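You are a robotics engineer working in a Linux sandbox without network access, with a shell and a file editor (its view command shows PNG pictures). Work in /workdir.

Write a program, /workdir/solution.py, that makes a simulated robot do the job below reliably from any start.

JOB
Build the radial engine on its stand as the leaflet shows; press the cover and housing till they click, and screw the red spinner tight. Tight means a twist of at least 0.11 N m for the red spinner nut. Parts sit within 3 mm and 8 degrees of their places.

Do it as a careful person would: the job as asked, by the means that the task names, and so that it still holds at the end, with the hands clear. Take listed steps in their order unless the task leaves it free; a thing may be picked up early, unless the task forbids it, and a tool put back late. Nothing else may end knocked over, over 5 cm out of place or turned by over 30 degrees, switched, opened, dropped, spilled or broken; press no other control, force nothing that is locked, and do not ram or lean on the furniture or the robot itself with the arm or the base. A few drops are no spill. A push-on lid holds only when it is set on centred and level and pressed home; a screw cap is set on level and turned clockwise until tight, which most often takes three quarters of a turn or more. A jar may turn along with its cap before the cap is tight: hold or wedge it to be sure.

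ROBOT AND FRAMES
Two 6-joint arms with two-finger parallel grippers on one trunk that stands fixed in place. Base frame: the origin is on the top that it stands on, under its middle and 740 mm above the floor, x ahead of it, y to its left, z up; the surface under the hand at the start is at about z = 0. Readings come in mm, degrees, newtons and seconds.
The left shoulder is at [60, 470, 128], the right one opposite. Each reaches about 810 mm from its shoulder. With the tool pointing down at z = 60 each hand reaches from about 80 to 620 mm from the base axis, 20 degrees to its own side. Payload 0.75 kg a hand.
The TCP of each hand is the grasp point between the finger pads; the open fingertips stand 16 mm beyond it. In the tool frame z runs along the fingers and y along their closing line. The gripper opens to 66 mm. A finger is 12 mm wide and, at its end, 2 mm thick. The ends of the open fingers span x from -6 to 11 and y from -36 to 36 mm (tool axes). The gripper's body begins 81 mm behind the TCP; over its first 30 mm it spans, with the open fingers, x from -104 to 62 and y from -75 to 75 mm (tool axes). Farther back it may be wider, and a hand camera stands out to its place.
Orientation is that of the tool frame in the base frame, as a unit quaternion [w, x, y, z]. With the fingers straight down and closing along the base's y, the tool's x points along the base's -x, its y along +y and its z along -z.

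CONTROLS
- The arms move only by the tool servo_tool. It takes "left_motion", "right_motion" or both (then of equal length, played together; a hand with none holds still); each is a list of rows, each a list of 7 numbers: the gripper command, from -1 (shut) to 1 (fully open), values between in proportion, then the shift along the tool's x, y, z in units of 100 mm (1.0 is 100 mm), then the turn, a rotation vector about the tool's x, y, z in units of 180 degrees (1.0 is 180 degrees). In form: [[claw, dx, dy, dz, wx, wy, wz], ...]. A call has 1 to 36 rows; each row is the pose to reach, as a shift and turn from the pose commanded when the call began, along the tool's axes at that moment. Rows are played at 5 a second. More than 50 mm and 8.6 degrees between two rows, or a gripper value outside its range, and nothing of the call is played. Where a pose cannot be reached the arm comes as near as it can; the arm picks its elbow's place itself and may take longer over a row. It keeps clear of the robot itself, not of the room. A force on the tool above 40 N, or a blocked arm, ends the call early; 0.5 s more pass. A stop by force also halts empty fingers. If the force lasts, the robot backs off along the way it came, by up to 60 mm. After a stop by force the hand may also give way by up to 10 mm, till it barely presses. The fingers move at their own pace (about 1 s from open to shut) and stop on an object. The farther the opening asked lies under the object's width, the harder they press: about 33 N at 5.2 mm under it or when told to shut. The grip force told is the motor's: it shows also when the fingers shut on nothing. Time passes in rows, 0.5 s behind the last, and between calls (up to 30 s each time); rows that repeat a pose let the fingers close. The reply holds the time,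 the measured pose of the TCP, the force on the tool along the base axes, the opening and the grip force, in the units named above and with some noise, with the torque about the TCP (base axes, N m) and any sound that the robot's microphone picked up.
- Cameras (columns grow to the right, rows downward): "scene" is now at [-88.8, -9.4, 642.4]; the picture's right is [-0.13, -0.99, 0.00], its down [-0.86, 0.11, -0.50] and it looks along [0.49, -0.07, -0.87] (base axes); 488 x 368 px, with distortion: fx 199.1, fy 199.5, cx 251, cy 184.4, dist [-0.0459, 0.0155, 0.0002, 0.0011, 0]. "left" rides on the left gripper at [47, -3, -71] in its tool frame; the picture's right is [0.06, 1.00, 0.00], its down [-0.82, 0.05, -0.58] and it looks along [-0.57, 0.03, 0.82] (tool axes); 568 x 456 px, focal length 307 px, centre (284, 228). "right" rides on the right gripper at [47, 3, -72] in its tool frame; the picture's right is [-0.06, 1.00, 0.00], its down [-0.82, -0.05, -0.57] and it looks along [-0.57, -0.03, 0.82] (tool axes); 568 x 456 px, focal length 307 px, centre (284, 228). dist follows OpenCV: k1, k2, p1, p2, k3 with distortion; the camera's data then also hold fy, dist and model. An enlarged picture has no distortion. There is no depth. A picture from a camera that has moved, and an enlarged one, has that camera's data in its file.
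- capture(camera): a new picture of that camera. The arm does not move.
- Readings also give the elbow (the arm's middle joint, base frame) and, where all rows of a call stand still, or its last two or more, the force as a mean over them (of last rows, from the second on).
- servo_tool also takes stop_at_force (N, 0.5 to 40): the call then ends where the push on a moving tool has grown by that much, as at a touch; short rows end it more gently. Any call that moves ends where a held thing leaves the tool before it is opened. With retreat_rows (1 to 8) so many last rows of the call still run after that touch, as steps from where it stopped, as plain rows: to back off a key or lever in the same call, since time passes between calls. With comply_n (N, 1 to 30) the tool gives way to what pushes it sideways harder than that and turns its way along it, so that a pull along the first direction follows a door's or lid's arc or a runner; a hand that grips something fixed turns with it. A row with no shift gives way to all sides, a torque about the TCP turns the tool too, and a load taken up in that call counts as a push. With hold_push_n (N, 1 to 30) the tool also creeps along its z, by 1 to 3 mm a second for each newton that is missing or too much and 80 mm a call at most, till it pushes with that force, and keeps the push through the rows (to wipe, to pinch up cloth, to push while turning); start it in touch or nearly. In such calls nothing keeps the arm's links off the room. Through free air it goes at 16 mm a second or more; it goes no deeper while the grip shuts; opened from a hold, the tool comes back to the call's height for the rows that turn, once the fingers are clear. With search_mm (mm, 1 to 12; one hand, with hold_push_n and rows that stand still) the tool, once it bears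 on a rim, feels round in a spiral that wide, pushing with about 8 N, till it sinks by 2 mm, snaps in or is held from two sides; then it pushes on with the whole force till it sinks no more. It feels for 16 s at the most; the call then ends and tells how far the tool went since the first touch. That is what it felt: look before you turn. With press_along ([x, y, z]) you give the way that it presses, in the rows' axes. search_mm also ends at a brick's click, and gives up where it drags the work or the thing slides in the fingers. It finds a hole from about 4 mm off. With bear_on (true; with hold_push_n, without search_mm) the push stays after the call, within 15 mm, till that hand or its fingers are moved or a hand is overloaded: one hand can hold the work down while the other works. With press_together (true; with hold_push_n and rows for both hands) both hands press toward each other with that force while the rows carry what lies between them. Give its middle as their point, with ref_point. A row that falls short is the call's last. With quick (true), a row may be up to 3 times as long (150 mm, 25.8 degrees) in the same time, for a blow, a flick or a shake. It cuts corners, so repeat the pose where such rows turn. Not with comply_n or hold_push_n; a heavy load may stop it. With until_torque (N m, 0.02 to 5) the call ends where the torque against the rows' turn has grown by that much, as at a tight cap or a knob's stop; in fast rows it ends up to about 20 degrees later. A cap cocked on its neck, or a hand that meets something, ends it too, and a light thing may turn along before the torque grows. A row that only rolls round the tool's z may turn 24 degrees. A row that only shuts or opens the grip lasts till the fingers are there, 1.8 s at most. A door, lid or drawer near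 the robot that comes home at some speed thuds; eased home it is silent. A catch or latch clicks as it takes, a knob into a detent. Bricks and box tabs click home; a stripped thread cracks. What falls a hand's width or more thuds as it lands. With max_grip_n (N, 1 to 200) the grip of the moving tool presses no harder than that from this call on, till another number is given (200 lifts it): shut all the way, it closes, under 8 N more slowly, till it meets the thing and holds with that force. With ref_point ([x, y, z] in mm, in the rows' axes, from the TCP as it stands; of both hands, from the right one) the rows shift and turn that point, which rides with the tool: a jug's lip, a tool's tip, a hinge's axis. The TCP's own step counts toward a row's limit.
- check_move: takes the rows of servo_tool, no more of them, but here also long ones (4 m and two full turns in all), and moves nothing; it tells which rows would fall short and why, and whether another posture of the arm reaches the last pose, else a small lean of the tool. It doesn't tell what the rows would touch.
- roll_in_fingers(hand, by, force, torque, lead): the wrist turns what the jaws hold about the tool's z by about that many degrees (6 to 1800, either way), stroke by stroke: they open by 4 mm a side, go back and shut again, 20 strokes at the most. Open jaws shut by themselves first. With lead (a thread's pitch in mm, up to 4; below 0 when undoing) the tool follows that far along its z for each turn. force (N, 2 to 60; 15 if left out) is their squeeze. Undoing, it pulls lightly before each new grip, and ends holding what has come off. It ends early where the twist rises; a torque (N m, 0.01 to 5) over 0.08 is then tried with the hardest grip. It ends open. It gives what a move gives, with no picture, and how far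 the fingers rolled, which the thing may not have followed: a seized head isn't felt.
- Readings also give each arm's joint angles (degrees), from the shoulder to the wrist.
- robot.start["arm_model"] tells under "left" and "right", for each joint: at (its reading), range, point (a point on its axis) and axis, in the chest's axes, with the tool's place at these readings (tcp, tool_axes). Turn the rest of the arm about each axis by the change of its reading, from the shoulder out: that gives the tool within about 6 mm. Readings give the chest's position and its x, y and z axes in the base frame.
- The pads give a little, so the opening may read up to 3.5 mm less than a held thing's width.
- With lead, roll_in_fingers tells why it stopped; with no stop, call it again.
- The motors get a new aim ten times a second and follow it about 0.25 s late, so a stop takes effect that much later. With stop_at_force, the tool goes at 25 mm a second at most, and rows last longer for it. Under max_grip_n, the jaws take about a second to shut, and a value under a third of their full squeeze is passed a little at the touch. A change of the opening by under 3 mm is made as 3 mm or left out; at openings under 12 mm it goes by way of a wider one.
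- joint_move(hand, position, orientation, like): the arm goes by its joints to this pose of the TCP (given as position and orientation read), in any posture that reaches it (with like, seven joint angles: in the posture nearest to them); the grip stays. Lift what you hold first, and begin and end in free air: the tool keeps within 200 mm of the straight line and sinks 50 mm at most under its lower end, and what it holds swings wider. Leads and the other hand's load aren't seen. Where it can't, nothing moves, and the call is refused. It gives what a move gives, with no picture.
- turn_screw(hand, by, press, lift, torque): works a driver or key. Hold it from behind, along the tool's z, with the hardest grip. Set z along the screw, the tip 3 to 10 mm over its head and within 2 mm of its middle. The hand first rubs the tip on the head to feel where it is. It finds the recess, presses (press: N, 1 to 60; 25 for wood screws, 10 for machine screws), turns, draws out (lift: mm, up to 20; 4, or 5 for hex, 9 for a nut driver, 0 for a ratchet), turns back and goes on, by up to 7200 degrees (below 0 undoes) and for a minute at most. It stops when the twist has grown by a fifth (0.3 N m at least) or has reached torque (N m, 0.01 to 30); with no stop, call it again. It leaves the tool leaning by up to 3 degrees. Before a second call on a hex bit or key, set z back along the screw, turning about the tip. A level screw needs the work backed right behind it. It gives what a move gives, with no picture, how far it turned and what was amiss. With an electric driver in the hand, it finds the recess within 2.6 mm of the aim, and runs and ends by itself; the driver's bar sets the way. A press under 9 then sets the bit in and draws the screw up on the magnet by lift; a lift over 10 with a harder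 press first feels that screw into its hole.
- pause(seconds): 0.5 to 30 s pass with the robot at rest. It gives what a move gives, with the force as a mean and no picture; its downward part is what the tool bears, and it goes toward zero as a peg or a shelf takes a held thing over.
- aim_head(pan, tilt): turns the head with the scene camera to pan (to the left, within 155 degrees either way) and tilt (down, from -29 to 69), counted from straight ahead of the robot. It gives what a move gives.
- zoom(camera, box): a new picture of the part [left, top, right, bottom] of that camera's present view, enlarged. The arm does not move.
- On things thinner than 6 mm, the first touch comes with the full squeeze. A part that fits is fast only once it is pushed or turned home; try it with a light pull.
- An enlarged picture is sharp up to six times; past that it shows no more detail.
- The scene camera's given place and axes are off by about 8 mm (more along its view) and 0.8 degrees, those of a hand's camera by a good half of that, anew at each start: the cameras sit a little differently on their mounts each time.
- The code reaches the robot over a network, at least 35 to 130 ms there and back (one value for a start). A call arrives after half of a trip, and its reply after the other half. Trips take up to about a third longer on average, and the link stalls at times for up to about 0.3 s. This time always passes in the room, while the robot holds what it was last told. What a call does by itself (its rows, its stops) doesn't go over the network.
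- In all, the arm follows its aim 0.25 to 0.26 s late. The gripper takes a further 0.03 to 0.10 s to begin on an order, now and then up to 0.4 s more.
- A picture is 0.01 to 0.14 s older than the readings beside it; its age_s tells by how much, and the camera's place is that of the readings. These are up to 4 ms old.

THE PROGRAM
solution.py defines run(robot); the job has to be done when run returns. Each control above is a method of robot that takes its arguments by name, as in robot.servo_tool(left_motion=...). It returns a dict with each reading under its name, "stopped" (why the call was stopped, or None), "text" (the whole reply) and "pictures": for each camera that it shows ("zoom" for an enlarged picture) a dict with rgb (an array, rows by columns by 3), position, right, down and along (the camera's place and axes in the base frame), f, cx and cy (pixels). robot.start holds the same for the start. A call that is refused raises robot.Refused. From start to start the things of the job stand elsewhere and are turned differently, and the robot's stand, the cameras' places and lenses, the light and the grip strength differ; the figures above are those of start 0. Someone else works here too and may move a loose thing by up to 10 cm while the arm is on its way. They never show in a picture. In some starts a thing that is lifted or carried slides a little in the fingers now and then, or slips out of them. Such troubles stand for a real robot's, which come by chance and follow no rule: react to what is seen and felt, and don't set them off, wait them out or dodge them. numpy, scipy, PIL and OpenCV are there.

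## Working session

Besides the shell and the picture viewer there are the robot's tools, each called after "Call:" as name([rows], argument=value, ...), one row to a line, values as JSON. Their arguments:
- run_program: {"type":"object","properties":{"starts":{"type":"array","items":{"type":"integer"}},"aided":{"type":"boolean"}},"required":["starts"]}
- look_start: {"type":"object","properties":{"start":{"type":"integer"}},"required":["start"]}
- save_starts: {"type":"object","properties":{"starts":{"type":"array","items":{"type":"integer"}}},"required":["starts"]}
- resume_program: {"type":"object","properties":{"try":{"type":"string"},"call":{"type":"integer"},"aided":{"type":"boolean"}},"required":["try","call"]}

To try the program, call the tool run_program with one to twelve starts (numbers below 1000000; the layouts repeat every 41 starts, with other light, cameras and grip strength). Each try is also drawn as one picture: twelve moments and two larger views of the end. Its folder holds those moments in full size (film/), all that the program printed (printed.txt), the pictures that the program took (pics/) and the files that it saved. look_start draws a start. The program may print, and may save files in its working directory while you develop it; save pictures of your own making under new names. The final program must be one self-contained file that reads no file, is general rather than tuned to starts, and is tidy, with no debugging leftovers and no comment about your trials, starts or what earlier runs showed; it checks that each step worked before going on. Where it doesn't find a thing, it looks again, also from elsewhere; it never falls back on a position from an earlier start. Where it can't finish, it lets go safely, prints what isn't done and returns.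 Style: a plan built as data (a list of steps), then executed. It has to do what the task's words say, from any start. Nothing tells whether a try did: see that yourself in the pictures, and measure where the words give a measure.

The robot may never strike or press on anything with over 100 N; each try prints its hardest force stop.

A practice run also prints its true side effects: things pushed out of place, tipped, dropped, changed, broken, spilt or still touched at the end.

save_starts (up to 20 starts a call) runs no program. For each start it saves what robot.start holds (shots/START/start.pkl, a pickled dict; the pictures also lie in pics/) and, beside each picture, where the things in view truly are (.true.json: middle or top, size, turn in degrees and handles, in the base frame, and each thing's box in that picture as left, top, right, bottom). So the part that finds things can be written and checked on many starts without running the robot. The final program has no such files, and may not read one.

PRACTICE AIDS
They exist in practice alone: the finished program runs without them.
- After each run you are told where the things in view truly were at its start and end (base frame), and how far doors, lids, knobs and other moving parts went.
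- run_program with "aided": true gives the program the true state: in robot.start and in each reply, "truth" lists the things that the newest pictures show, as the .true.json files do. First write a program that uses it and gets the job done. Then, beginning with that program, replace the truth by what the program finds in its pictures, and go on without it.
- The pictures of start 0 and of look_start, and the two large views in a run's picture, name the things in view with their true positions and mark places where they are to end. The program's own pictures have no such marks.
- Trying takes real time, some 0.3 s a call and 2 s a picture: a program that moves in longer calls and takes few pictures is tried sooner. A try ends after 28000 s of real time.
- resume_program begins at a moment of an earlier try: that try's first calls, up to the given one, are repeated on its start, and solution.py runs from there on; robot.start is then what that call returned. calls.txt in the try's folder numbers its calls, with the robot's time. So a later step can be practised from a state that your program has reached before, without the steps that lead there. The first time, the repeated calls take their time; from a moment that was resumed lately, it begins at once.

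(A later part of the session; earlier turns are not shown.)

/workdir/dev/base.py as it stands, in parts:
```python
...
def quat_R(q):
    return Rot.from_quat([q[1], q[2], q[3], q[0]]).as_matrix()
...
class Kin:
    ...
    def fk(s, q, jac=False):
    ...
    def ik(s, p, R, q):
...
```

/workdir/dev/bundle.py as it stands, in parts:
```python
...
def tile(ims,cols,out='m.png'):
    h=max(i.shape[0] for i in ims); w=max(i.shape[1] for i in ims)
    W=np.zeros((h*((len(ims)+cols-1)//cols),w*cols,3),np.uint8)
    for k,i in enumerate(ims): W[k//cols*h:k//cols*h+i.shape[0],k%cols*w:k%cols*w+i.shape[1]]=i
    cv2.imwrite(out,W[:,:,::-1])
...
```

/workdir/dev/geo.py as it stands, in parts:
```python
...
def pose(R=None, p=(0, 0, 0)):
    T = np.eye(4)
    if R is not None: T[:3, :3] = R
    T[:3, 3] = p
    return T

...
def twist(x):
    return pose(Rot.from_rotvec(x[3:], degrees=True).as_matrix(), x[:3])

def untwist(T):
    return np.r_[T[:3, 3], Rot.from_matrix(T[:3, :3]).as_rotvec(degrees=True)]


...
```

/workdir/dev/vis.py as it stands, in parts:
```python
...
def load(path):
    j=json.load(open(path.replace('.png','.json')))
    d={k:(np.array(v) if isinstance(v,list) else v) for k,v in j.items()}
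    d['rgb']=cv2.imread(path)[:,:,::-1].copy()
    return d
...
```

```bash
cd /workdir && cat dev/geo.py
```

```text
import numpy as np, cv2
from scipy.spatial.transform import Rotation as Rot

def unit(v):
    return v / np.maximum(np.linalg.norm(v, axis=-1, keepdims=True), 1e-9)

def pose(R=None, p=(0, 0, 0)):
    T = np.eye(4)
    if R is not None: T[:3, :3] = R
    T[:3, 3] = p
    return T

def turn(axis, deg):
    return pose(Rot.from_euler(axis, deg, degrees=True).as_matrix())

def shift(*p):
    return pose(p=p)

def inv(T):
    return pose(T[:3, :3].T, -T[:3, :3].T @ T[:3, 3])

def apply(T, P):
    return np.asarray(P, float) @ T[:3, :3].T + T[:3, 3]

def twist(x):
    return pose(Rot.from_rotvec(x[3:], degrees=True).as_matrix(), x[:3])

def untwist(T):
    return np.r_[T[:3, 3], Rot.from_matrix(T[:3, :3]).as_rotvec(degrees=True)]


class Shape:
    """Triangles that hide things, and edges (two ends and the normals of the two faces that meet there)."""
    def __init__(s, tris, edges):
        s.tris, s.edges = tris, edges
    def __add__(s, o):
        return Shape(np.concatenate([s.tris, o.tris]), np.concatenate([s.edges, o.edges]))
    def __radd__(s, o):
        return s
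    def at(s, T):
        e = s.edges @ T[:3, :3].T
        e[:, :2] += T[:3, 3]
        return Shape(apply(T, s.tris), e)
    def around(s, n):
        return sum(s.at(turn('z', 360 / n * k)) for k in range(n))
    def blind(s):
        return Shape(s.tris, s.edges[:0])

def loft(rings, caps=True):
    A = np.array(rings, float)
    B = np.roll(A, -1, 1)
    N = unit(np.cross(B[1:] - A[:-1], A[1:] - B[:-1]))
    tris = [np.stack([A[:-1], B[:-1], B[1:]], 2), np.stack([A[:-1], B[1:], A[1:]], 2)]
    ends = [N[0], N[-1]]
    if caps:
        for k, sign in ((0, -1), (-1, 1)):
            mid = np.broadcast_to(A[k].mean(0), A[k].shape)
            ends[k] = np.broadcast_to(sign * unit(np.cross(A[k] - mid, B[k] - mid).sum(0)), mid.shape)
            tris.append(np.stack([A[k], B[k], mid][::sign], 1))
    M = np.concatenate([ends[0][None], N, ends[1][None]])
    edges = [np.stack([A, B, M[:-1], M[1:]], 2), np.stack([A[:-1], A[1:], np.roll(N, 1, 1), N], 2)]
    return Shape(np.concatenate([t.reshape(-1, 3, 3) for t in tris]), np.concatenate([e.reshape(-1, 4, 3) for e in edges]))

def prism(outline, z0, z1):
    return loft([[(x, y, z) for x, y in outline] for z in (z0, z1)])

def lathe(profile, n=32, caps=True):
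    a = np.arange(n) * 2 * np.pi / n
    return loft([np.c_[r * np.cos(a), r * np.sin(a), np.full(n, z)] for r, z in profile], caps)

def rectangle(x0, x1, y0, y1, z, c=0):
    x0, x1, y0, y1 = x0 + c, x1 - c, y0 + c, y1 - c
    return [(x0, y0, z), (x1, y0, z), (x1, y1, z), (x0, y1, z)]

def box(x0, x1, y0, y1, z0, z1):
    return loft([rectangle(x0, x1, y0, y1, z) for z in (z0, z1)])

def rod(a, b, r):
    a, b = np.array(a, float), np.array(b, float)
    R = Rot.align_vectors([b - a], [[0, 0, 1]])[0].as_matrix()
    return lathe([(r, 0), (r, np.linalg.norm(b - a))], 14).at(pose(R, a))

def cog(n, root, tip, wide, narrow, z0, z1):
    tooth = [(root, -wide), (tip, -narrow), (tip, narrow), (root, wide)]
    return prism([(r * np.cos(a), r * np.sin(a)) for k in range(n) for r, b in tooth for a in [(k + b) * 2 * np.pi / n]], z0, z1)

def hidden(P, tris, slack=.25):
    """Which points (camera frame) lie behind one of the triangles."""
    a, b, c = tris.transpose(1, 0, 2)
    n = np.cross(b - a, c - a)
    d = (n * a).sum(1)
    k = d < -1e-6
    a, b, c, n, d = (x[k].astype(np.float32) for x in (a, b, c, n, d))
    r = np.linalg.norm(P, axis=1, keepdims=True)
    Q = (P * (1 - slack / r)).astype(np.float32)
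    m = Q @ n.T < d
    for u, v in ((a, b), (b, c), (c, a)):
        m &= Q @ np.cross(u, v).T <= 0
    return m.any(1)

def outline(shape, T, pic, cover=None, gap=5., ids=False):
    """Points on the edges that a camera sees of a shape at T, and the edges' directions (shape frame)."""
    a, b, n1, n2 = shape.edges.transpose(1, 0, 2)
    eye = inv(T)[:3, 3]
    v = eye - (a + b) / 2
    s1, s2 = (n1 * v).sum(1), (n2 * v).sum(1)
    keep = (s1 * s2 < 0) | ((s1 > 0) & ((n1 * n2).sum(1) < .8))
    keep &= (apply(T, a)[:, 2] > 15) & (apply(T, b)[:, 2] > 15)
    idx = np.flatnonzero(keep)
    length = np.linalg.norm(project(pic, apply(T, a[idx])) - project(pic, apply(T, b[idx])), axis=1)
    ends = np.r_[0, np.cumsum(length)]
    at = np.arange(gap / 2, ends[-1], gap)
    k = np.searchsorted(ends, at) - 1
    t = (at - ends[k]) / length[k]
    m = np.clip(2 / length[k], 0, .5)
    t, k = np.clip(t, m, 1 - m), idx[k]
    P = a[k] + (b[k] - a[k]) * t[:, None]
    C = apply(T, P)
    uv = project(pic, C)
    h, w = pic['rgb'].shape[:2]
    ok = (uv > 3).all(1) & (uv < [w - 3, h - 3]).all(1)
    tris = apply(T, shape.tris)
    if cover is not None: tris = np.concatenate([tris, cover])
    ok[ok] = ~hidden(C[ok], tris)
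    if ids: return k[ok], t[ok]
    return P[ok], unit(b[k] - a[k])[ok]

def project(pic, C):
    return C[..., :2] / C[..., 2:] * pic['f'] + [pic['cx'], pic['cy']]

def gradients(pic):
    if 'grad' not in pic:
        im = cv2.GaussianBlur(pic['rgb'].astype(np.float32), (0, 0), .8)
        pic['grad'] = [cv2.Sobel(im, -1, *d, ksize=3) / 8 for d in ((1, 0), (0, 1))] + [im]
    return pic['grad']

def sample(im, uv):
    uv = (uv - .5).astype(np.float32)
    return cv2.remap(im, uv[..., 0], uv[..., 1], cv2.INTER_LINEAR, borderMode=cv2.BORDER_REPLICATE)

def normals(pic, C, D):
    uv = project(pic, C)
    t = unit(project(pic, C + .1 * D) - uv)
    return uv, np.c_[-t[:, 1], t[:, 0]], t

def edge_peaks(pic, uv, n, t, reach):
    """Along each normal: where the picture has edges that run the same way, and how clear they are (0 to 1)."""
    s = np.arange(-reach - 1, reach + 1.1)
    at = uv[:, None] + n[:, None] * s[:, None]
    gx, gy, im = (sum(sample(g, at + t[:, None] * k) for k in (-1.5, 0, 1.5)) / 3 for g in gradients(pic))
    across = np.linalg.norm(gx * n[:, None, :1] + gy * n[:, None, 1:], axis=2)
    along = np.linalg.norm(gx * t[:, None, :1] + gy * t[:, None, 1:], axis=2)
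    l, m, r = across[:, :-2], across[:, 1:-1], across[:, 2:]
    peak = (m > l) & (m >= r) & (along[:, 1:-1] < .6 * m)
    where = s[1:-1] + np.where(peak, .5 * (l - r) / np.minimum(l - 2 * m + r, -1e-6), 0)
    floor = 1.2 + .02 * im[:, 1:-1].mean(2)
    return where, peak * m ** 2 / (m ** 2 + floor ** 2)

def edge_maps(pic, blur):
    """For eight directions, how much of an edge of that direction lies near each pixel."""
    key = ('maps', blur)
    if key not in pic:
        gx, gy, im = gradients(pic)
        xx, yy, xy = (gx * gx).sum(2), (gy * gy).sum(2), (gx * gy).sum(2)
        power = xx + yy
        clear = power / (power + (2 + .04 * im.mean(2)) ** 2)
        c, s = clear * (xx - yy) / (power + 1e-6), clear * 2 * xy / (power + 1e-6)
        maps = []
        for a in np.arange(8) * np.pi / 4:
            m = np.clip((c * np.cos(a) + s * np.sin(a) - .5 * clear) * 2, 0, 1).astype(np.float32)
            near = cv2.GaussianBlur(cv2.dilate(m, np.ones((blur, blur))), (0, 0), .5 * blur)
            maps.append(near - .5 * cv2.blur(near, (6 * blur + 9,) * 2))
        pic[key] = maps
    return pic[key]

def slide(pic, shape, T, radius, cover=None, blur=3, gap=4.):
    """Slides the shape's outline over the picture; gives the best match's score and pose."""
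    P, D = outline(shape, T, pic, cover, gap)
    if len(P) < 12: return -1., T
    uv, n, _ = normals(pic, apply(T, P), D @ T[:3, :3].T)
    r = int(radius)
    key = ('padded', blur, r)
    if key not in pic: pic[key] = [np.pad(m, r) for m in edge_maps(pic, blur)]
    way = np.round(np.arctan2(n[:, 1], n[:, 0]) * 8 / np.pi).astype(int) % 8
    score = sum(pic[key][k][v:v + 2 * r + 1, u:u + 2 * r + 1] for k, (u, v) in zip(way, uv.astype(int))) / len(P)
    dv, du = np.array(np.unravel_index(score.argmax(), score.shape)) - r
    mid = apply(T, P.mean(0))
    R = Rot.align_vectors([mid + np.array([du, dv, 0]) * mid[2] / pic['f']], [mid])[0].as_matrix()
    return float(score.max()), pose(R) @ T

def refine(pics, shape, T, reaches, cover=None, spread=(20, 20, 20, 10, 10, 10), prior=None):
    """Fits the pose T (shape to camera) to the pictures' edges; gives it and the share of the outline that is met."""
    prior = T if prior is None else prior
    W = np.diag(1 / np.square(np.array(spread, float)))
    for reach in reaches:
        seen = []
        for pic in pics:
            P, D = outline(shape, T, pic, cover)
            if len(P) < 3: continue
            r = max(2, int(reach * np.sqrt(pic['f'] / pics[0]['f'])))
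            uv, n, t = normals(pic, apply(T, P), D @ T[:3, :3].T)
            seen.append((pic, P, uv, n, r, *edge_peaks(pic, uv, n, t, r)))
        if not seen: return T, 0.
        for step in range(5):
            H, g, met = W.copy(), -W @ untwist(inv(prior) @ T), []
            for pic, P, uv, n, r, where, clear in seen:
                C = apply(T, P)
                miss = where - ((project(pic, C) - uv) * n).sum(1)[:, None]
                sigma = max(.7, r * .6 * .7 ** step)
                w = clear * np.exp(-.5 * (miss / sigma) ** 2)
                met.append((clear * (np.abs(miss) < 1.2)).max(1))
                w /= w.sum(1, keepdims=True) + .3
                d = np.c_[n, -(n * C[:, :2]).sum(1) / C[:, 2]] * pic['f'] / C[:, 2:] @ T[:3, :3]
                J = np.c_[d, np.radians(np.cross(P, d))] / (1 + sigma)
                H += J.T @ (J * w.sum(1)[:, None])
                g += J.T @ (w * miss).sum(1) / (1 + sigma)
            T = T @ twist(np.linalg.solve(H, g))
    return T, float(np.concatenate(met).mean())
```

```bash
cd /workdir/dev && for f in vis.py gridcal.py bundle.py mont.py an5c.py an5d.py e4.py e5.py e3.py fit_rest.py fit_stand.py fit_cyl.py; do echo "=== $f"; cat $f; done
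```

```text
=== vis.py
import numpy as np, cv2, json, glob
from scipy.spatial.transform import Rotation as Rot
from scipy.optimize import least_squares
from scipy import ndimage as ndi
def load(path):
    j=json.load(open(path.replace('.png','.json')))
    d={k:(np.array(v) if isinstance(v,list) else v) for k,v in j.items()}
    d['rgb']=cv2.imread(path)[:,:,::-1].copy()
    return d
def camT(pic):
    C=np.array([pic['right'],pic['down'],pic['along']]).T
    u,_,vt=np.linalg.svd(C); T=np.eye(4); T[:3,:3]=u@vt; T[:3,3]=pic['position']; return T
def pj(pic,T,P):
    c=(np.asarray(P,float)-T[:3,3])@T[:3,:3]
    return np.stack([pic['cx']+pic['f']*c[...,0]/c[...,2],pic['cy']+pic['f']*c[...,1]/c[...,2]],-1)
def rect(pic,T,x0,x1,y0,y1,z,s):
    xs=np.arange(x1,x0,-1/s); ys=np.arange(y1,y0,-1/s)
    X,Y=np.meshgrid(xs,ys,indexing='ij')
    uv=pj(pic,T,np.stack([X,Y,np.full_like(X,z)],-1)).astype(np.float32)-.5
    return cv2.remap(pic['rgb'],uv[...,0],uv[...,1],cv2.INTER_CUBIC)
=== gridcal.py
import sys; sys.path.insert(0,'/workdir/dev')
from vis import *
from geo import *
def board_mask(pic):
    rgb=cv2.GaussianBlur(pic['rgb'].astype(np.float32),(0,0),1.5); g=rgb.mean(2); b=rgb[...,2]/(rgb[...,0]+1)
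    ref=np.percentile(g,85); b0=np.percentile(b[g>.8*ref],75)
    return (g>.55*ref)&(abs(b-b0)<.09)
def ridge_fit(pic,T,lines,reach,dof6=True,z=5.):
    """T camera->world. lines: P,D world"""
    g=pic['rgb'].astype(np.float32).mean(2)
    sg=max(.9,pic['f']/800)
    r=(cv2.GaussianBlur(g,(0,0),sg*2.5)-cv2.GaussianBlur(g,(0,0),sg))/cv2.GaussianBlur(g,(0,0),3)
    rgb=pic['rgb'].astype(np.float32); 
    ref=np.percentile(g,70)
    mask=board_mask(pic)
    mask=cv2.erode(mask.astype(np.uint8),np.ones((9,9)))
    r*=mask
    P,D=lines
    for R in reach:
        W=inv(T); C=apply(W,P); ok=C[:,2]>20
        uv,n,t=normals(pic,C[ok],D[ok]@W[:3,:3].T)
        h,w=g.shape; k=(uv>4).all(1)&(uv<[w-4,h-4]).all(1)
        uv,n,t,Pk=uv[k],n[k],t[k],P[ok][k]
        s=np.arange(-R,R+.1,.25)
        pr=sum(sample(r,uv[:,None]+n[:,None]*s[:,None]+t[:,None]*j) for j in (-3,-1.5,0,1.5,3))/5
        j=pr.argmax(1); v=pr.max(1); k=(v>.006)&(v<.12)&(j>0)&(j<len(s)-1)
        w=np.clip(pr-.6*v[:,None],0,None)*(abs(s-s[j,None])<2.5*sg); sj=(w*s).sum(1)/(w.sum(1)+1e-9); tgt=uv[k]+n[k]*sj[k,None]; nn=n[k]; Pk=Pk[k]
        f=lambda x:((project(pic,apply(inv(T@twist(x)),Pk))-tgt)*nn).sum(1)
        o=least_squares(f,np.zeros(6),loss='cauchy',f_scale=max(.3,R/6)); T=T@twist(o.x)
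    return T,np.median(np.abs(o.fun)),len(Pk)
def gridlines(x0,y0,px=20,py=20):
    P=[];D=[]
    for x in x0+px*np.arange(-10,11):
        if 200<x<512:
            for y in np.arange(-395,425,4.): P.append((x,y,5));D.append((0,1,0))
    for y in y0+py*np.arange(-25,25):
        if -400<y<430:
            for x in np.arange(210,500,4.): P.append((x,y,5));D.append((1,0,0))
    return np.array(P,float),np.array(D,float)
GL=gridlines(205,15)
def ridge_map(pic):
    g=pic['rgb'].astype(np.float32).mean(2); rgb=pic['rgb'].astype(np.float32)
    r=(cv2.GaussianBlur(g,(0,0),4)-cv2.GaussianBlur(g,(0,0),1.5))/cv2.GaussianBlur(g,(0,0),3)
    mask=board_mask(pic)
    return np.clip(r,-.02,.02)*cv2.erode(mask.astype(np.uint8),np.ones((11,11)))
def grid_pose(pic,T,anchor,uv):
    """anchor: world point that appears at uv"""
    r=ridge_map(pic); P,D=GL
    best=[]
    rng=np.random.default_rng(0)
    ray=np.array([(uv[0]-pic['cx'])/pic['f'],(uv[1]-pic['cy'])/pic['f'],1])
    C=apply(inv(T),P); u=project(pic,C); P=P[(C[:,2]>20)&(u>-60).all(1)&(u<[630,520]).all(1)][::2]
    def mk(x):
        R=T[:3,:3]@Rot.from_rotvec(x[:3],degrees=True).as_matrix()
        d=apply(inv(T),anchor)[2]+x[3]
        return pose(R,np.array(anchor)-R@(ray*d+[x[4],x[5],0]))
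    def sc(x):
        u=project(pic,apply(inv(mk(x)),P)); k=(u>0).all(1)&(u<[568,456]).all(1)
        return -sample(r,u[k][None]).sum()
    from scipy.optimize import differential_evolution
    o=differential_evolution(sc,[(-7,7),(-5,5),(-5,5),(-12,12),(-5,5),(-5,5)],popsize=25,maxiter=120,seed=0,polish=False,tol=1e-3)
    return ridge_fit(pic,mk(o.x),GL,[3,2,1.5])
=== bundle.py
import sys; sys.path.insert(0,'/workdir/dev')
from gridcal import *
import pickle
def draw(pic,shape,T,cover=None,scale=2,col=(0,255,0),im=None,gamma=.7):
    if im is None:
        im=cv2.resize(pic['rgb'],None,fx=scale,fy=scale,interpolation=cv2.INTER_CUBIC); im=(255*(im/255.)**gamma).astype(np.uint8)
    P,D=outline(shape,T,pic,cover,gap=3)
    for u in project(pic,apply(T,P))*scale: cv2.circle(im,(int(u[0]*8-4),int(u[1]*8-4)),6,col,-1,cv2.LINE_AA,3)
    return im
def tile(ims,cols,out='m.png'):
    h=max(i.shape[0] for i in ims); w=max(i.shape[1] for i in ims)
    W=np.zeros((h*((len(ims)+cols-1)//cols),w*cols,3),np.uint8)
    for k,i in enumerate(ims): W[k//cols*h:k//cols*h+i.shape[0],k%cols*w:k%cols*w+i.shape[1]]=i
    cv2.imwrite(out,W[:,:,::-1])
def bundle(fn,par,free,views,O,odof,reaches,camw=(3,30),covers=None):
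    """views: list of (pic, Tcam, group). O: object pose in world. camw: prior weight px per mm / per deg"""
    par=dict(par); G=sorted({v[2] for v in views}); X={g:np.zeros(6) for g in G}; xo=np.zeros(6)
    piv={v[2]:apply(inv(v[1]),O[:3,3]) for v in views}
    def Tof(v,xc,xo): return shift(*piv[v[2]])@twist(xc)@shift(*-piv[v[2]])@inv(v[1])@O@twist(xo)
    for R in reaches:
        sh=fn(**par); obs=[]
        for i,v in enumerate(views):
            pic=v[0]; T=Tof(v,X[v[2]],xo); r=max(1.5,R*(pic['f']/1000)**.7)
            k,t=outline(sh,T,pic,None if covers is None else covers[i],gap=3,ids=True)
            a,b=sh.edges[k,0],sh.edges[k,1]; P=a+(b-a)*t[:,None]
            uv,n,tt=normals(pic,apply(T,P),unit(b-a)@T[:3,:3].T)
            wh,sc=edge_peaks(pic,uv,n,tt,int(r+.99)); s2=sc*np.exp(-.5*(wh/r*1.3)**2); j=s2.argmax(1); ar=np.arange(len(j)); ok=sc[ar,j]>.3
            obs.append((v,k[ok],t[ok],(uv+n*wh[ar,j][:,None])[ok],n[ok],np.sqrt(sc[ar,j][ok])))
        def f(x):
            p=dict(par); p.update(zip(free,x)); key=tuple(x[:len(free)])
            if key not in cache: cache[key]=fn(**p).edges
            e=cache[key]; xo_=np.zeros(6); xo_[odof]=x[len(free):len(free)+len(odof)]; xc=x[len(free)+len(odof):].reshape(-1,6)
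            res=[]
            for v,k,t,tg,n,w in obs:
                P=e[k,0]+(e[k,1]-e[k,0])*t[:,None]
                res.append(((project(v[0],apply(Tof(v,xc[G.index(v[2])],xo_),P))-tg)*n).sum(1)*w)
            r=np.concatenate(res); c=max(.4,R/4); r=np.sign(r)*c*np.sqrt(np.log1p((r/c)**2))
            return np.r_[r,(xc*np.repeat(camw,3)).ravel(),.3*(x[:len(free)]-x0[:len(free)])]
        cache={}
        x0=np.r_[[par[k] for k in free],xo[odof],np.concatenate([X[g] for g in G])]
        o=least_squares(f,x0,diff_step=None,max_nfev=8,x_scale='jac')
        par.update(zip(free,o.x)); xo[odof]=o.x[len(free):len(free)+len(odof)]
        for g,x in zip(G,o.x[len(free)+len(odof):].reshape(-1,6)): X[g]=x
    sd=np.sqrt(np.diag(np.linalg.pinv(o.jac.T@o.jac)))
    print('rms',np.sqrt((o.fun**2).mean()).round(3),len(o.fun))
    print(', '.join(f'{k}={par[k]:.2f}({s:.2f})' for k,s in zip(free,sd))); print('obj',untwist(O@twist(xo)).round(2))
    for g in G: print(g,X[g].round(2))
    return par,[Tof(v,X[v[2]],xo) for v in views]
def views003(pairs):
    C=pickle.load(open('/workdir/dev/cams003.pkl','rb')); D='/workdir/runs/003_start0/pics/'
    return [(load(D+n+'.png'),C[n],pr[0]) for pr in pairs for n in pr]
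def ring(R,r,z,n=56,m=12):
    a=np.arange(m+1)*2*np.pi/m
    return lathe([(R+r*np.cos(b),z+r*np.sin(b)) for b in a],n,False)
=== mont.py
import sys
from PIL import Image, ImageDraw
def mont(files, cols, out='m.png', scale=1, rot=0):
    ims=[Image.open(f).convert('RGB') for f in files]
    if rot: ims=[i.rotate(rot) for i in ims]
    w=int(max(i.width for i in ims)*scale); h=int(max(i.height for i in ims)*scale)
    W=Image.new('RGB',(w*cols,h*((len(ims)+cols-1)//cols)))
    for k,(i,f) in enumerate(zip(ims,files)):
        i=i.resize((int(i.width*scale),int(i.height*scale)),Image.LANCZOS)
        ImageDraw.Draw(i).text((3,3),f.split('/')[-1],fill=(255,0,255))
        W.paste(i,((k%cols)*w,(k//cols)*h))
    W.save(out)
if __name__=='__main__':
    mont(sys.argv[4:],int(sys.argv[2]),sys.argv[1],float(sys.argv[3]))
=== an5c.py
from bundle import *
from fit_stand import stand
from fit_cyl import cyl
import json
S=stand(**pickle.load(open('dev/stand.pkl','rb'))[0]); O=shift(370.3,15.1,0)
CY=cyl(**pickle.load(open('dev/cyl.pkl','rb'))[0])
np.set_printoptions(precision=2,suppress=True,linewidth=200)
run=sys.argv[1]; n=run.split('start')[1]
th=json.load(open(f'shots/{n}/pics/000_scene.true.json'))['things']
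W=S.at(O)+sum(CY.at(shift(*t['centre'][:2],5)@turn('z',t['yaw'])) for t in th if 'cyl' in t['name'] and t['tilt']==0)+box(190,520,-415,445,0,5)
st,log=pickle.load(open(run+'/log.pkl','rb'))
out=[]
for i,((mt,m),(pt,p)) in enumerate(zip(log[::2],log[1::2])):
    if mt[1]!='rand' and i%11: continue
    pic=p['pictures']['left']; Tc=camT(pic)
    best=max((slide(pic,W,turn('z',a)@inv(Tc),45,gap=12,blur=5) for a in (-4,-2,0,2,4)),key=lambda x:x[0])
    c=apply(Tc,[0,0,200]); T,q=refine([pic],W.at(shift(*-c)),best[1]@shift(*c),[16,12,12,8,8,8,5,5,3])
    T,res,n=ridge_fit(pic,inv(T@shift(*-c)),GL,[5,3,2,2])
    print(i,round(best[0],2),round(q,2),round(res,2),n,untwist(inv(Tc)@T))
    if res<.2 and n>200: out.append((p,Tc,T))
pickle.dump((st,out),open(run+'/true.pkl','wb'))
=== an5d.py
from bundle import *
from base import Kin,quat_R
np.set_printoptions(precision=2,suppress=True,linewidth=200)
for run in sys.argv[1:]:
    st,D=pickle.load(open(run+'/true.pkl','rb')); K=Kin(st,'left')
    rows=[]
    for p,Tc,T in D:
        q=np.array(p['left_joint angles'])[[0,1,3,4,5,6]]
        rd=pose(quat_R(p['left_orientation']),p['left_position'])
        qm=K.ik(rd[:3,3],rd[:3,:3],q); pp,R,J=K.fk(qm,True)
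        rows.append((qm,inv(rd)@Tc,T,J))
    def feat(q):
        s1=np.sin(np.radians(q[1]+11.3)); 
        pp,R,J=K.fk(q,True)
        return J[2]/500, J[3:].T@np.cross(R[:,2],[0,0,1]), J[3:].T@np.cross(R[:,0],[0,0,1])
    def f(x,mode):
        r=[]
        for q,M,T,J in rows:
            a,b,c=feat(q)
            dq=x[:6].copy()
            if mode>0: dq+=x[12:18]*a
            if mode>1: dq+=x[18:24]*b+x[24:30]*c
            pp,R=K.fk(q+dq)
            e=untwist(inv(pose(R,pp)@M@twist(x[6:12]))@T); r.append(e*[1,1,1,3,3,3])
        return np.r_[np.ravel(r),.02*x]
    for mode in (0,1,2):
        o=least_squares(f,np.zeros(30),args=(mode,),loss='cauchy',f_scale=1)
        e=o.fun[:-30].reshape(-1,6)/[1,1,1,3,3,3]
        print(run,mode,len(rows),'median',np.median(abs(e),0),'90%',np.percentile(abs(e),90,axis=0)); print(o.x.reshape(-1,6)[:2+mode+(mode>1)])
=== e4.py
def run(robot):
    g = Rig(robot); A = g.A; st = g.st
    A['left'].go([300, 330, 250], DOWN); A['right'].go([300, -330, 250], DOWN)
    g.jm('left', [260, 600, 280], Rz(30) @ DOWN); g.jm('right', [260, -600, 280], Rz(-30) @ DOWN)
    T = {t['name']: t for t in robot.capture(camera='scene')['truth']}
    h = 'right'
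    for name, half, d in (('crankcase cover', 100, 170), ('blue gear housing', 100, 180), ('planet gear', 50, 140), ('red spinner nut', 60, 140), ('wooden propeller', 140, 200)):
        P = T[name]['centre']; print(T[name])
        for az, el in [(230, 75), (230, 50), (160, 45), (290, 45), (230, 28)]:
            p, R = view_pose(st, h, P, d + (50 if el < 30 else 0), az, el)
            if g.jm(h, p, R):
                robot.pause(seconds=1.5)
                pic = g.cap(h, (name, P, T[name]['yaw'], 'full'))
                u, v = proj(pic, P)
                g.zoom(h, u - 10, v - 8, half, (name, P, T[name]['yaw'], 'zoom'))
        A[h].go(A[h].cp + [0, 0, 60])
    g.save()
=== e5.py
def run(robot):
    g = Rig(robot); A = g.A; st = g.st
    A['left'].go([300, 330, 250], DOWN); A['right'].go([300, -330, 250], DOWN)
    g.jm('right', [260, -600, 280], Rz(-30) @ DOWN)
    h = 'left'; a = A[h]
    rng = np.random.default_rng(1)
    a.go([330, 60, 170], Rz(-50) @ DOWN, hold=3)
    def shot(tag):
        g.keep(('move', tag, a.cp.copy(), a.cR.copy()), a.r); g.cap(h, ('pic', tag))
    a.go([335, 55, 120], hold=3); shot('start')
    for ax, name in ((Rz(-55)[:, 0], 'rad'), (Rz(-55)[:, 1], 'tan'), (np.array([0, 0, 1.]), 'z')):
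        for d in [1] * 5 + [-1] * 7 + [2]:
            a.go(a.cp + ax * d, hold=3); shot(name)
    for ax, name in ((Rz(-55)[:, 0], 'roll'), (Rz(-55)[:, 1], 'pitch'), (np.array([0, 0, 1.]), 'yaw')):
        for d in [1] * 3 + [-1] * 5 + [2]:
            a.go(R=Rot.from_rotvec(ax * d, degrees=True).as_matrix() @ a.cR, hold=3); shot(name)
    for k in range(30):
        p = np.array([rng.uniform(240, 400), rng.uniform(90, 330), rng.uniform(90, 170)])
        R = Rz(rng.uniform(-200, 100)) @ Rx(rng.uniform(-15, 15)) @ Ry(rng.uniform(-15, 15)) @ DOWN
        if g.K[h].margin(g.K[h].ik(p, R, g.K[h].q0)) > 10:
            a.go(p, R, hold=3); shot('rand')
    g.save()
=== e3.py
def run(robot):
    g = Rig(robot); A = g.A; st = g.st
    A['left'].go([300, 330, 250], DOWN); A['right'].go([300, -330, 250], DOWN)
    g.jm('left', [260, 600, 280], Rz(30) @ DOWN); g.jm('right', [260, -600, 280], Rz(-30) @ DOWN)
    robot.aim_head(pan=0, tilt=56)
    pic = g.cap('scene', 'scene')
    for x in (450, 230):
        for y in (330, 15, -300):
            u, v = proj(pic, [x, y, 5]); r = g.zoom('scene', u, v, pic['f'] * .27, 'tile')
    print(g.log[-1][1].keys(), g.log[-1][1]['text'])
    for h, y in (('left', 250), ('right', -250)):
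        g.jm(h, [230, y, 130], DOWN)
        for c in (1, .3, -.3, -1):
            A[h].go(claw=c, hold=6); print(c, A[h].w)
            g.cap(h, f'fing {h} {A[h].w}')
            if c < .5: g.zoom(h, 284, 215, 48 if c < 0 else 95, f'fingz {h} {A[h].w}')
    A['right'].go(claw=-.3, hold=4)
    A['left'].go(claw=1, hold=4)
    for yaw in (0, 45, 90, 135, 180):
        g.jm('right', [260, -60, 110], Rz(yaw - 90) @ DOWN)
        if yaw == 0:
            p, R = view_pose(st, 'left', [260, -60, 110], 260, 90, 10); g.jm('left', p, R)
            pic = g.cap('left', 'other')
        g.zoom('left', 284, 240, 80, f'other {yaw}')
    g.save()
=== fit_rest.py
from bundle import *
def cover(R,z1,R2,z2,ro,ri,zr,zp,sr,st,sw,sn,sz,sph,pR,pr,pz,pr2,pz2):
    s=lathe([(R,0),(R,z1),(R2,z2),(ro,z2),(ro,zr),(ri,zr),(ri,zp)],48)
    s+=cog(16,sr,st,sw,sn,zp,sz).at(turn('z',sph))
    s+=lathe([(pr,zp),(pr,pz),(pr2,pz2)],14).at(shift(pR,0,0)).around(4)
    return s
def gear(sr,st,sw,sn,h,b):
    return cog(14,sr,st,sw,sn,0,h)+lathe([(b,h+.02),(b,h-3)],20,False)
def housing(R,z1,r2,z2,r3,z3,rb,zb,rs,zs,rs2,zs2):
    return lathe([(R,0),(R,z1),(r2,z2),(r3,z3),(rb,z3+1),(rb,zb),(rs,zb),(rs,zs),(rs2,zs2)],48)
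def nut(R,z1,r2,z2,r3,z3,r4,z4):
    return lathe([(R,0),(R,z1),(r2,z2),(r3,z3),(r4,z4)],32)
CP=dict(R=45,z1=7,R2=42,z2=10,ro=36,ri=33.5,zr=15,zp=10,sr=9.3,st=11,sw=.3,sn=.12,sz=25,sph=0,pR=20.5,pr=2.5,pz=17,pr2=1.3,pz2=20)
GP=dict(sr=7.8,st=9.3,sw=.27,sn=.12,h=13,b=2.8)
HP=dict(R=39.5,z1=20,r2=33,z2=29,r3=20,z3=34,rb=13,zb=45,rs=4,zs=61.5,rs2=3,zs2=63)
NP=dict(R=14,z1=10,r2=12.5,z2=18,r3=8,z3=27,r4=3,z4=31)
if __name__=='__main__':
    ims=[]
    V=views003([('051_right','052_zoom')])[1:]
    ims+=[draw(v[0],cover(**CP),inv(v[1])@shift(434,-141,5)@turn('z',-2),scale=1.2) for v in V]
    V=views003([('054_right','055_zoom'),('057_right','058_zoom')])
    ims+=[draw(v[0],housing(**HP),inv(v[1])@shift(482,-351,5),scale=1.2) for v in V[3:]]
    ims+=[draw(v[0],housing(**HP),inv(v[1])@shift(482,-351,5),scale=3.6)[500:1040,680:1360] for v in V[2:3]]
    V=views003([('061_right','062_zoom'),('064_right','065_zoom')])[1::2]
    ims+=[draw(v[0],gear(**GP),inv(v[1])@shift(331,-182,5)@turn('z',-91),scale=1.2) for v in V]
    V=views003([('067_right','068_zoom'),('071_right','072_zoom')])[1::2]
    ims+=[draw(v[0],nut(**NP),inv(v[1])@shift(256,-90,5),scale=1.2) for v in V[1:]]
    tile(ims,3)
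=== fit_stand.py
from bundle import *
def stand(R,Rl,zt,zf,zb,Rb,rb,rf,hw,hn,bh,bz,bt,bh2,RR,rr,rz,k0,k1,kw,kz0,kz1,BR,Bz,sz0,sz1,sr):
    half=[(rb,hw),(rf,hw),(rf,hn),(Rl,hn)]
    one=[(x,-y) for x,y in half[::-1]]+half+[(R*np.cos(np.pi/7),R*np.sin(np.pi/7))]
    ol=np.concatenate([apply(turn('z',360/7*k),np.c_[one,np.zeros(len(one))])[:,:2] for k in range(7)])
    s=prism(ol,zf,zt)+lathe([(Rb,zb),(Rb,zf)],48)
    s+=loft([rectangle(-h,h,-h,h,z) for h,z in ((bh,zt),(bh,bz),(bh2,bt))])
    s+=ring(RR,rr,rz)+(box(k0,k1,-kw,kw,kz0,kz1)+rod((20,0,sz0),(k0,0,sz1),sr)).around(7)+lathe([(BR,5),(BR,Bz)],48)
    return s
par=dict(R=45.5,Rl=44.5,zt=66,zf=44,zb=40,Rb=45.5,rb=34.3,rf=38.9,hw=11.3,hn=8,bh=10,bz=71.5,bt=74,bh2=8.7,RR=83,rr=3.5,rz=38,k0=77,k1=89,kw=7,kz0=34,kz1=44,BR=64,Bz=11,sz0=23,sz1=37,sr=1.7)
if __name__=='__main__':
    V=views003([('016_left','017_zoom'),('019_left','020_zoom'),('023_left','024_zoom'),('026_left','027_zoom')])
    O=shift(370.3,15,0)
    if len(sys.argv)>1:
        par,Ts=bundle(stand,par,list(par),V,O,[0,1,5],[12,8,6,4,3,2,2],camw=(10,100))
        pickle.dump((par,Ts),open('dev/stand.pkl','wb'))
    else: Ts=[inv(v[1])@O for v in V]
    ims=[draw(v[0],stand(**par),T) for v,T in zip(V,Ts)]
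    tile([ims[2][200:700,200:950],ims[4][200:700,200:950],ims[3],ims[5]],2)
=== fit_cyl.py
from bundle import *
XA=turn('y',90)
def cyl(tw,ti,to,tz,x0,xf,fw,fz,nw,nz0,nz1,xn,rfin,f0,fp,ft,zc,h0,h1,hw,hz,hc,r0,r1,ry0,ry1,rz,rc,px0,py0,pz0,py1,pz1,pr):
    s=loft([rectangle(x0+ti,xf-to,-fw+tw,fw-tw,0),rectangle(x0,xf,-fw,fw,tz),rectangle(x0,xf,-fw,fw,fz)])+box(xf,xn,-nw,nw,nz0,nz1)
    s+=sum(lathe([(rfin,f0+fp*k),(rfin,f0+fp*k+ft)],24) for k in range(10)).at(shift(0,0,zc)@XA)
    s+=lathe([(7.5,xn),(7.5,h0)],16).at(shift(0,0,zc)@XA).blind()
    def oc(x0,x1,y0,y1,z,c,d=0):
        x0,x1,y0,y1=x0+d,x1-d,y0+d,y1-d
        return [(x0+c,y0,z),(x1-c,y0,z),(x1,y0+c,z),(x1,y1-c,z),(x1-c,y1,z),(x0+c,y1,z),(x0,y1-c,z),(x0,y0+c,z)]
    s+=loft([oc(h0,h1,-hw,hw,0,.05,hc),oc(h0,h1,-hw,hw,hc,hc),oc(h0,h1,-hw,hw,hz-hc,hc),oc(h0,h1,-hw,hw,hz,.05,hc)])
    for sg in (1,-1):
        y0,y1=sorted((sg*ry0,sg*ry1))
        s+=loft([oc(r0,r1,y0,y1,hz,rc),oc(r0,r1,y0,y1,rz-rc,rc),oc(r0,r1,y0,y1,rz,.05,rc)])
        s+=rod((px0,sg*py0,pz0),(r0,sg*py1,pz1),pr)
    return s
par=dict(tw=.3,ti=.2,to=.2,tz=3,x0=-28,xf=-24,fw=11,fz=22,nw=7.5,nz0=3,nz1=19,xn=-15,rfin=10.7,f0=-15.5,fp=3,ft=1.4,zc=11,h0=14,h1=28,hw=11,hz=22,hc=1.5,r0=16,r1=26.5,ry0=2.5,ry1=9.5,rz=25,rc=1,px0=-14,py0=3,pz0=21,py1=6,pz1=23,pr=1)
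if __name__=='__main__':
    V=views003([('033_left','034_zoom'),('036_left','037_zoom'),('039_left','040_zoom'),('043_left','044_zoom'),('046_left','047_zoom')])[1::2]
    O=shift(320,209,5)@turn('z',93)
    if len(sys.argv)>1:
        par,Ts=bundle(cyl,par,[k for k in par if k not in('x0','tz')],V,O,[0,1,5],[8,6,4,3,2,2],camw=(10,100))
        pickle.dump((par,Ts),open('dev/cyl.pkl','wb'))
    else: Ts=[inv(v[1])@O for v in V]
    ims=[draw(v[0],cyl(**par),T,gamma=.5,scale=1.5) for v,T in zip(V,Ts)]
    tile([ims[0][150:600],ims[1][200:650],ims[3][100:650],ims[4][50:]],2,'m2.png')
```

View /workdir/start0/pics/000_scene.png

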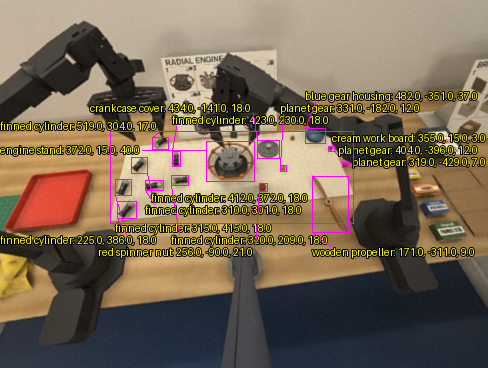

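```bash
cd /workdir && cat > dev/fix_true.py <<'EOF'
import pickle,sys
import numpy as np
for run in sys.argv[1:]:
    st,log=pickle.load(open(run+'/log.pkl','rb'))
    st,D=pickle.load(open(run+'/true.pkl','rb'))
    out=[]
    for p,Tc,T in D:
        for (mt,m),(pt,pp) in zip(log[::2],log[1::2]):
            if 'pictures' in p and 'left' in p['pictures'] and np.allclose(pp['pictures']['left']['position'],p['pictures']['left']['position']):
                out.append((m,Tc,T)); break
    print(len(D),len(out))
    pickle.dump((st,out),open(run+'/true2.pkl','wb'))
EOF
python dev/fix_true.py runs/006_start4 runs/006_start5 && sed -i 's/true.pkl/true2.pkl/' dev/an5d.py && OMP_NUM_THREADS=1 python dev/an5d.py runs/006_start4 runs/006_start5
```

```text
31 31
31 31
runs/006_start4 0 31 median [0.49 0.58 0.21 0.06 0.03 0.03] 90% [1.67 1.82 0.5  0.14 0.13 0.1 ]
[[ 1.3   0.37 -0.1  -3.2  -0.51  7.06]
 [ 1.34  0.38  6.46  0.06 -3.82  5.38]]
runs/006_start4 1 31 median [0.37 0.54 0.23 0.08 0.03 0.04] 90% [1.42 1.82 0.48 0.17 0.12 0.1 ]
[[ 1.3   0.48 -0.38 -3.2  -0.6   6.54]
 [ 0.89  0.58  6.13  0.06 -3.52  4.95]
 [ 0.    0.11 -0.56  0.05  0.73  0.22]]
runs/006_start4 2 31 median [0.35 0.42 0.13 0.08 0.03 0.05] 90% [1.51 1.76 0.42 0.11 0.12 0.09]
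[[ 1.28  0.49  0.26 -3.2  -0.55  5.  ]
 [-0.3   0.31  6.23 -0.03 -2.65  3.7 ]
 [ 0.    0.11  0.65 -2.81  2.44  0.1 ]
 [-0.    0.02 -0.37  1.16 -0.88 -0.01]
 [-0.    0.11 -0.17  0.05  0.18  0.03]]
runs/006_start5 0 31 median [0.15 0.18 0.18 0.02 0.04 0.02] 90% [0.33 0.55 0.28 0.07 0.08 0.05]
[[ 0.01  0.    0.07  0.03 -0.12  0.34]
 [-1.53  6.17  5.88 -0.06  2.65 -3.34]]
runs/006_start5 1 31 median [0.13 0.11 0.12 0.03 0.04 0.02] 90% [0.3  0.54 0.25 0.06 0.08 0.05]
[[ 0.01 -0.15  0.12  0.03 -0.06  0.82]
 [-1.18  6.02  6.08 -0.08  2.37 -2.94]
 [-0.   -0.18  0.15 -0.05 -0.16 -0.12]]
runs/006_start5 2 31 median [0.12 0.11 0.1  0.03 0.03 0.02] 90% [0.24 0.48 0.24 0.07 0.08 0.05]
[[ 0.01 -0.11 -0.17  0.03 -0.03  1.45]
 [-0.74  5.99  6.22 -0.13  2.   -2.43]
 [ 0.   -0.1  -0.34 -0.03  0.01  0.02]
 [-0.    0.06  0.16 -0.04 -0.04  0.01]
 [-0.    0.03  0.    0.06  0.02  0.  ]]
```

```bash
cd /workdir && cat > dev/an5e.py <<'EOF'
from bundle import *
from base import Kin,quat_R
np.set_printoptions(precision=2,suppress=True,linewidth=200)
for run in sys.argv[1:]:
    st,D=pickle.load(open(run+'/true2.pkl','rb')); K=Kin(st,'left')
    print(K.ax, K.pt, K.q0)
    print({k:v for k,v in D[3][0].items() if k.startswith('left')})
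    rows=[]
    for p,Tc,T in D:
        q=np.array(p['left_joint angles'])[[0,1,3,4,5,6]]
        rd=pose(quat_R(p['left_orientation']),p['left_position'])
        qm=K.ik(rd[:3,3],rd[:3,:3],q); pp,R,J=K.fk(qm,True)
        rows.append((qm,inv(rd)@Tc,T,J))
    def res(x):
        r=[]
        for q,M,T,J in rows:
            pp,R=K.fk(q+x[:6])
            e=untwist(inv(pose(R,pp)@M@twist(x[6:12]))@T); r.append(e*[1,1,1,3,3,3])
        return np.array(r)
    o=least_squares(lambda x:np.r_[res(x).ravel(),x/np.r_[[3]*6,[5]*3,[.5]*3]*.3],np.zeros(12),loss='cauchy',f_scale=1)
    print(o.x)
    for (q,M,T,J) in rows:
        E=T@inv(M@twist(o.x[6:]))
        qt=K.ik(E[:3,3],E[:3,:3],q)
        print(q.round(0),qt-q)
EOF
OMP_NUM_THREADS=1 python dev/an5e.py runs/006_start4 | cut -c1-600
```

```text
[[ 0.    0.   -1.  ]
 [ 0.43  0.9   0.  ]
 [ 0.43  0.9   0.  ]
 [-0.9   0.43 -0.02]
 [ 0.43  0.9   0.  ]
 [ 0.02 -0.01  1.  ]] [[ 59.9 470.   79.9]
 [ 59.9 470.  127.9]
 [ 99.8 451.1 430.6]
 [280.5 365.5 434. ]
 [370.8 322.7 435.6]
 [368.7 323.8 330.9]] [25.35 -2.94 91.97 -0.03 92.28 25.23]
{'left_position': [336.3, 57.8, 113.1], 'left_orientation': [-0.008, 0.422, 0.907, 0.011], 'left_contact_force': [2.3, -3.4, -2.1], 'left_mean force': [1.71, -3.01, -1.78], 'left_moment': [0.06, 0.14, 0.03], 'left_grip_width': 66.0, 'left_grip_force': 0.1, 'left_joint angles': [56.4, 30.7, 0.0, 67.5, -0.5, 83.3, 6.6], 'left_elbow': [173.0, 300.0, 355.9], "left joints allow a turn about the tool's z of": [180.0, -160.0]}
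[ 1.3   0.37 -0.1  -3.19 -0.5   0.5  -3.81  0.48  6.52  0.06 -0.05  0.01]
[57. 30. 67. -0. 83.  7.] [ 1.22  0.5  -0.37 -3.16 -0.31  0.4 ]
[57. 31. 68. -0. 83.  7.] [ 1.26  0.52 -0.43 -3.19 -0.28  0.42]
[56. 31. 68. -1. 83.  6.] [ 1.26  0.52 -0.39 -3.19 -0.31  0.41]
[56. 31. 67. -1. 83.  7.] [ 1.21  0.51 -0.4  -3.19 -0.28  0.38]
[57. 31. 67. -2. 83.  7.] [ 1.23  0.53 -0.42 -3.19 -0.29  0.4 ]
[56. 31. 68. -0. 82.  7.] [ 1.25  0.52 -0.39 -3.19 -0.31  0.42]
[56. 30. 68. -0. 83.  6.] [ 1.23  0.52 -0.42 -3.16 -0.27  0.4 ]
[ 34.  -7. 124.  -5.  60. 120.] [ 1.54  0.45 -0.18 -3.35 -0.4   0.77]
[ 32.  -5. 119.  11.  70. -36.] [ 1.56  0.3  -0.01 -3.23 -0.59  0.7 ]
[ 62.  12.  92. -12.  86. -52.] [ 1.23  0.54 -0.38 -3.12 -0.23  0.39]
[ 38.  16.  88. -12.  88. -78.] [ 1.3   0.3  -0.09 -3.16 -0.3   0.5 ]
[48. 22. 79. 12. 85. 80.] [ 1.34  0.46 -0.29 -3.16 -0.43  0.5 ]
[49. 19. 79. -0. 90.  2.] [ 1.32  0.37 -0.11 -3.16 -0.47  0.48]
[ 33. -17. 125.  13.  67.  64.] [ 1.8   0.45 -0.12 -3.35 -0.63  0.99]
[ 58.  19.  78.   4.  93. 116.] [ 1.29  0.48 -0.32 -3.19 -0.42  0.45]
[63. 23. 75. -9. 91. 80.] [ 1.28  0.51 -0.33 -3.21 -0.39  0.48]
[ 52. -11. 117.  -9.  68. 144.] [ 1.31  0.52 -0.2  -3.19 -0.46  0.51]
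[ 43.  -8. 114.  -4.  70. 175.] [ 1.36  0.4  -0.1  -3.22 -0.48  0.58]
[ 45. -10. 117.  -5.  69. 175.] [ 1.38  0.47 -0.18 -3.21 -0.5   0.61]
[ 44. -10. 117.  -4.  69. 175.] [ 1.35  0.41 -0.09 -3.23 -0.52  0.58]
[ 44. -39. 136. -18.  73.  63.] [ 2.    0.31  0.29 -3.55 -0.65  1.39]
[ 12. -16. 123.  -6.  73. -52.] [ 1.6   0.06  0.18 -3.26 -0.39  0.79]
[ 58. -33. 134. -14.  73.  83.] [ 1.64  0.59 -0.05 -3.31 -0.62  0.91]
[ 27.  -5. 110.  -0.  65.  33.] [ 1.61  0.28  0.06 -3.44 -0.54  0.89]
[ 36. -53. 143.  -4.  69. 175.] [ 2.52  0.3   0.18 -3.87 -0.73  1.83]
[ 40. -27. 140. -24.  56. 113.] [ 1.55  0.4   0.03 -3.49 -0.56  1.03]
[ 47. -19. 130. -12.  73. 175.] [ 1.26  0.22  0.   -3.08 -0.56  0.48]
[ 39. -22. 131. -14.  68. 175.] [ 1.31  0.26  0.05 -3.13 -0.6   0.59]
[ 39. -22. 131. -13.  67. 175.] [ 1.38  0.25  0.05 -3.17 -0.55  0.67]
[ 28. -23. 125.  -9.  99.   4.] [ 2.    0.07  0.31 -3.02 -0.51  1.31]
[ 70. -33. 130. -10.  98.  58.] [ 1.78  0.47  0.39 -3.24 -1.04  1.15]
```

```bash
cd /workdir && cat > dev/v1.py <<'EOF'
from bundle import *
st,log=pickle.load(open('runs/004_start1/log.pkl','rb'))
ims=[]
for tag,r in log:
    print(tag,list(r['pictures']))
    if str(tag).startswith('fing') and 'left' in tag or str(tag).startswith('other'):
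        p=list(r['pictures'].values())[0]
        ims.append((255*(p['rgb']/255.)**.6).astype(np.uint8))
tile(ims[:7]+ims[8:],4)
EOF
python dev/v1.py | tail -24
```

```text
tile ['zoom']
tile ['zoom']
tile ['zoom']
tile ['zoom']
fing left 66.1 ['left']
fing left 42.9 ['left']
fingz left 42.9 ['zoom']
fing left 22.9 ['left']
fingz left 22.9 ['zoom']
fing left 0.0 ['left']
fingz left 0.0 ['zoom']
fing right 66.1 ['right']
fing right 42.9 ['right']
fingz right 42.9 ['zoom']
fing right 22.9 ['right']
fingz right 22.9 ['zoom']
fing right 0.0 ['right']
fingz right 0.0 ['zoom']
other ['left']
other 0 ['zoom']
other 45 ['zoom']
other 90 ['zoom']
other 135 ['zoom']
other 180 ['zoom']
```

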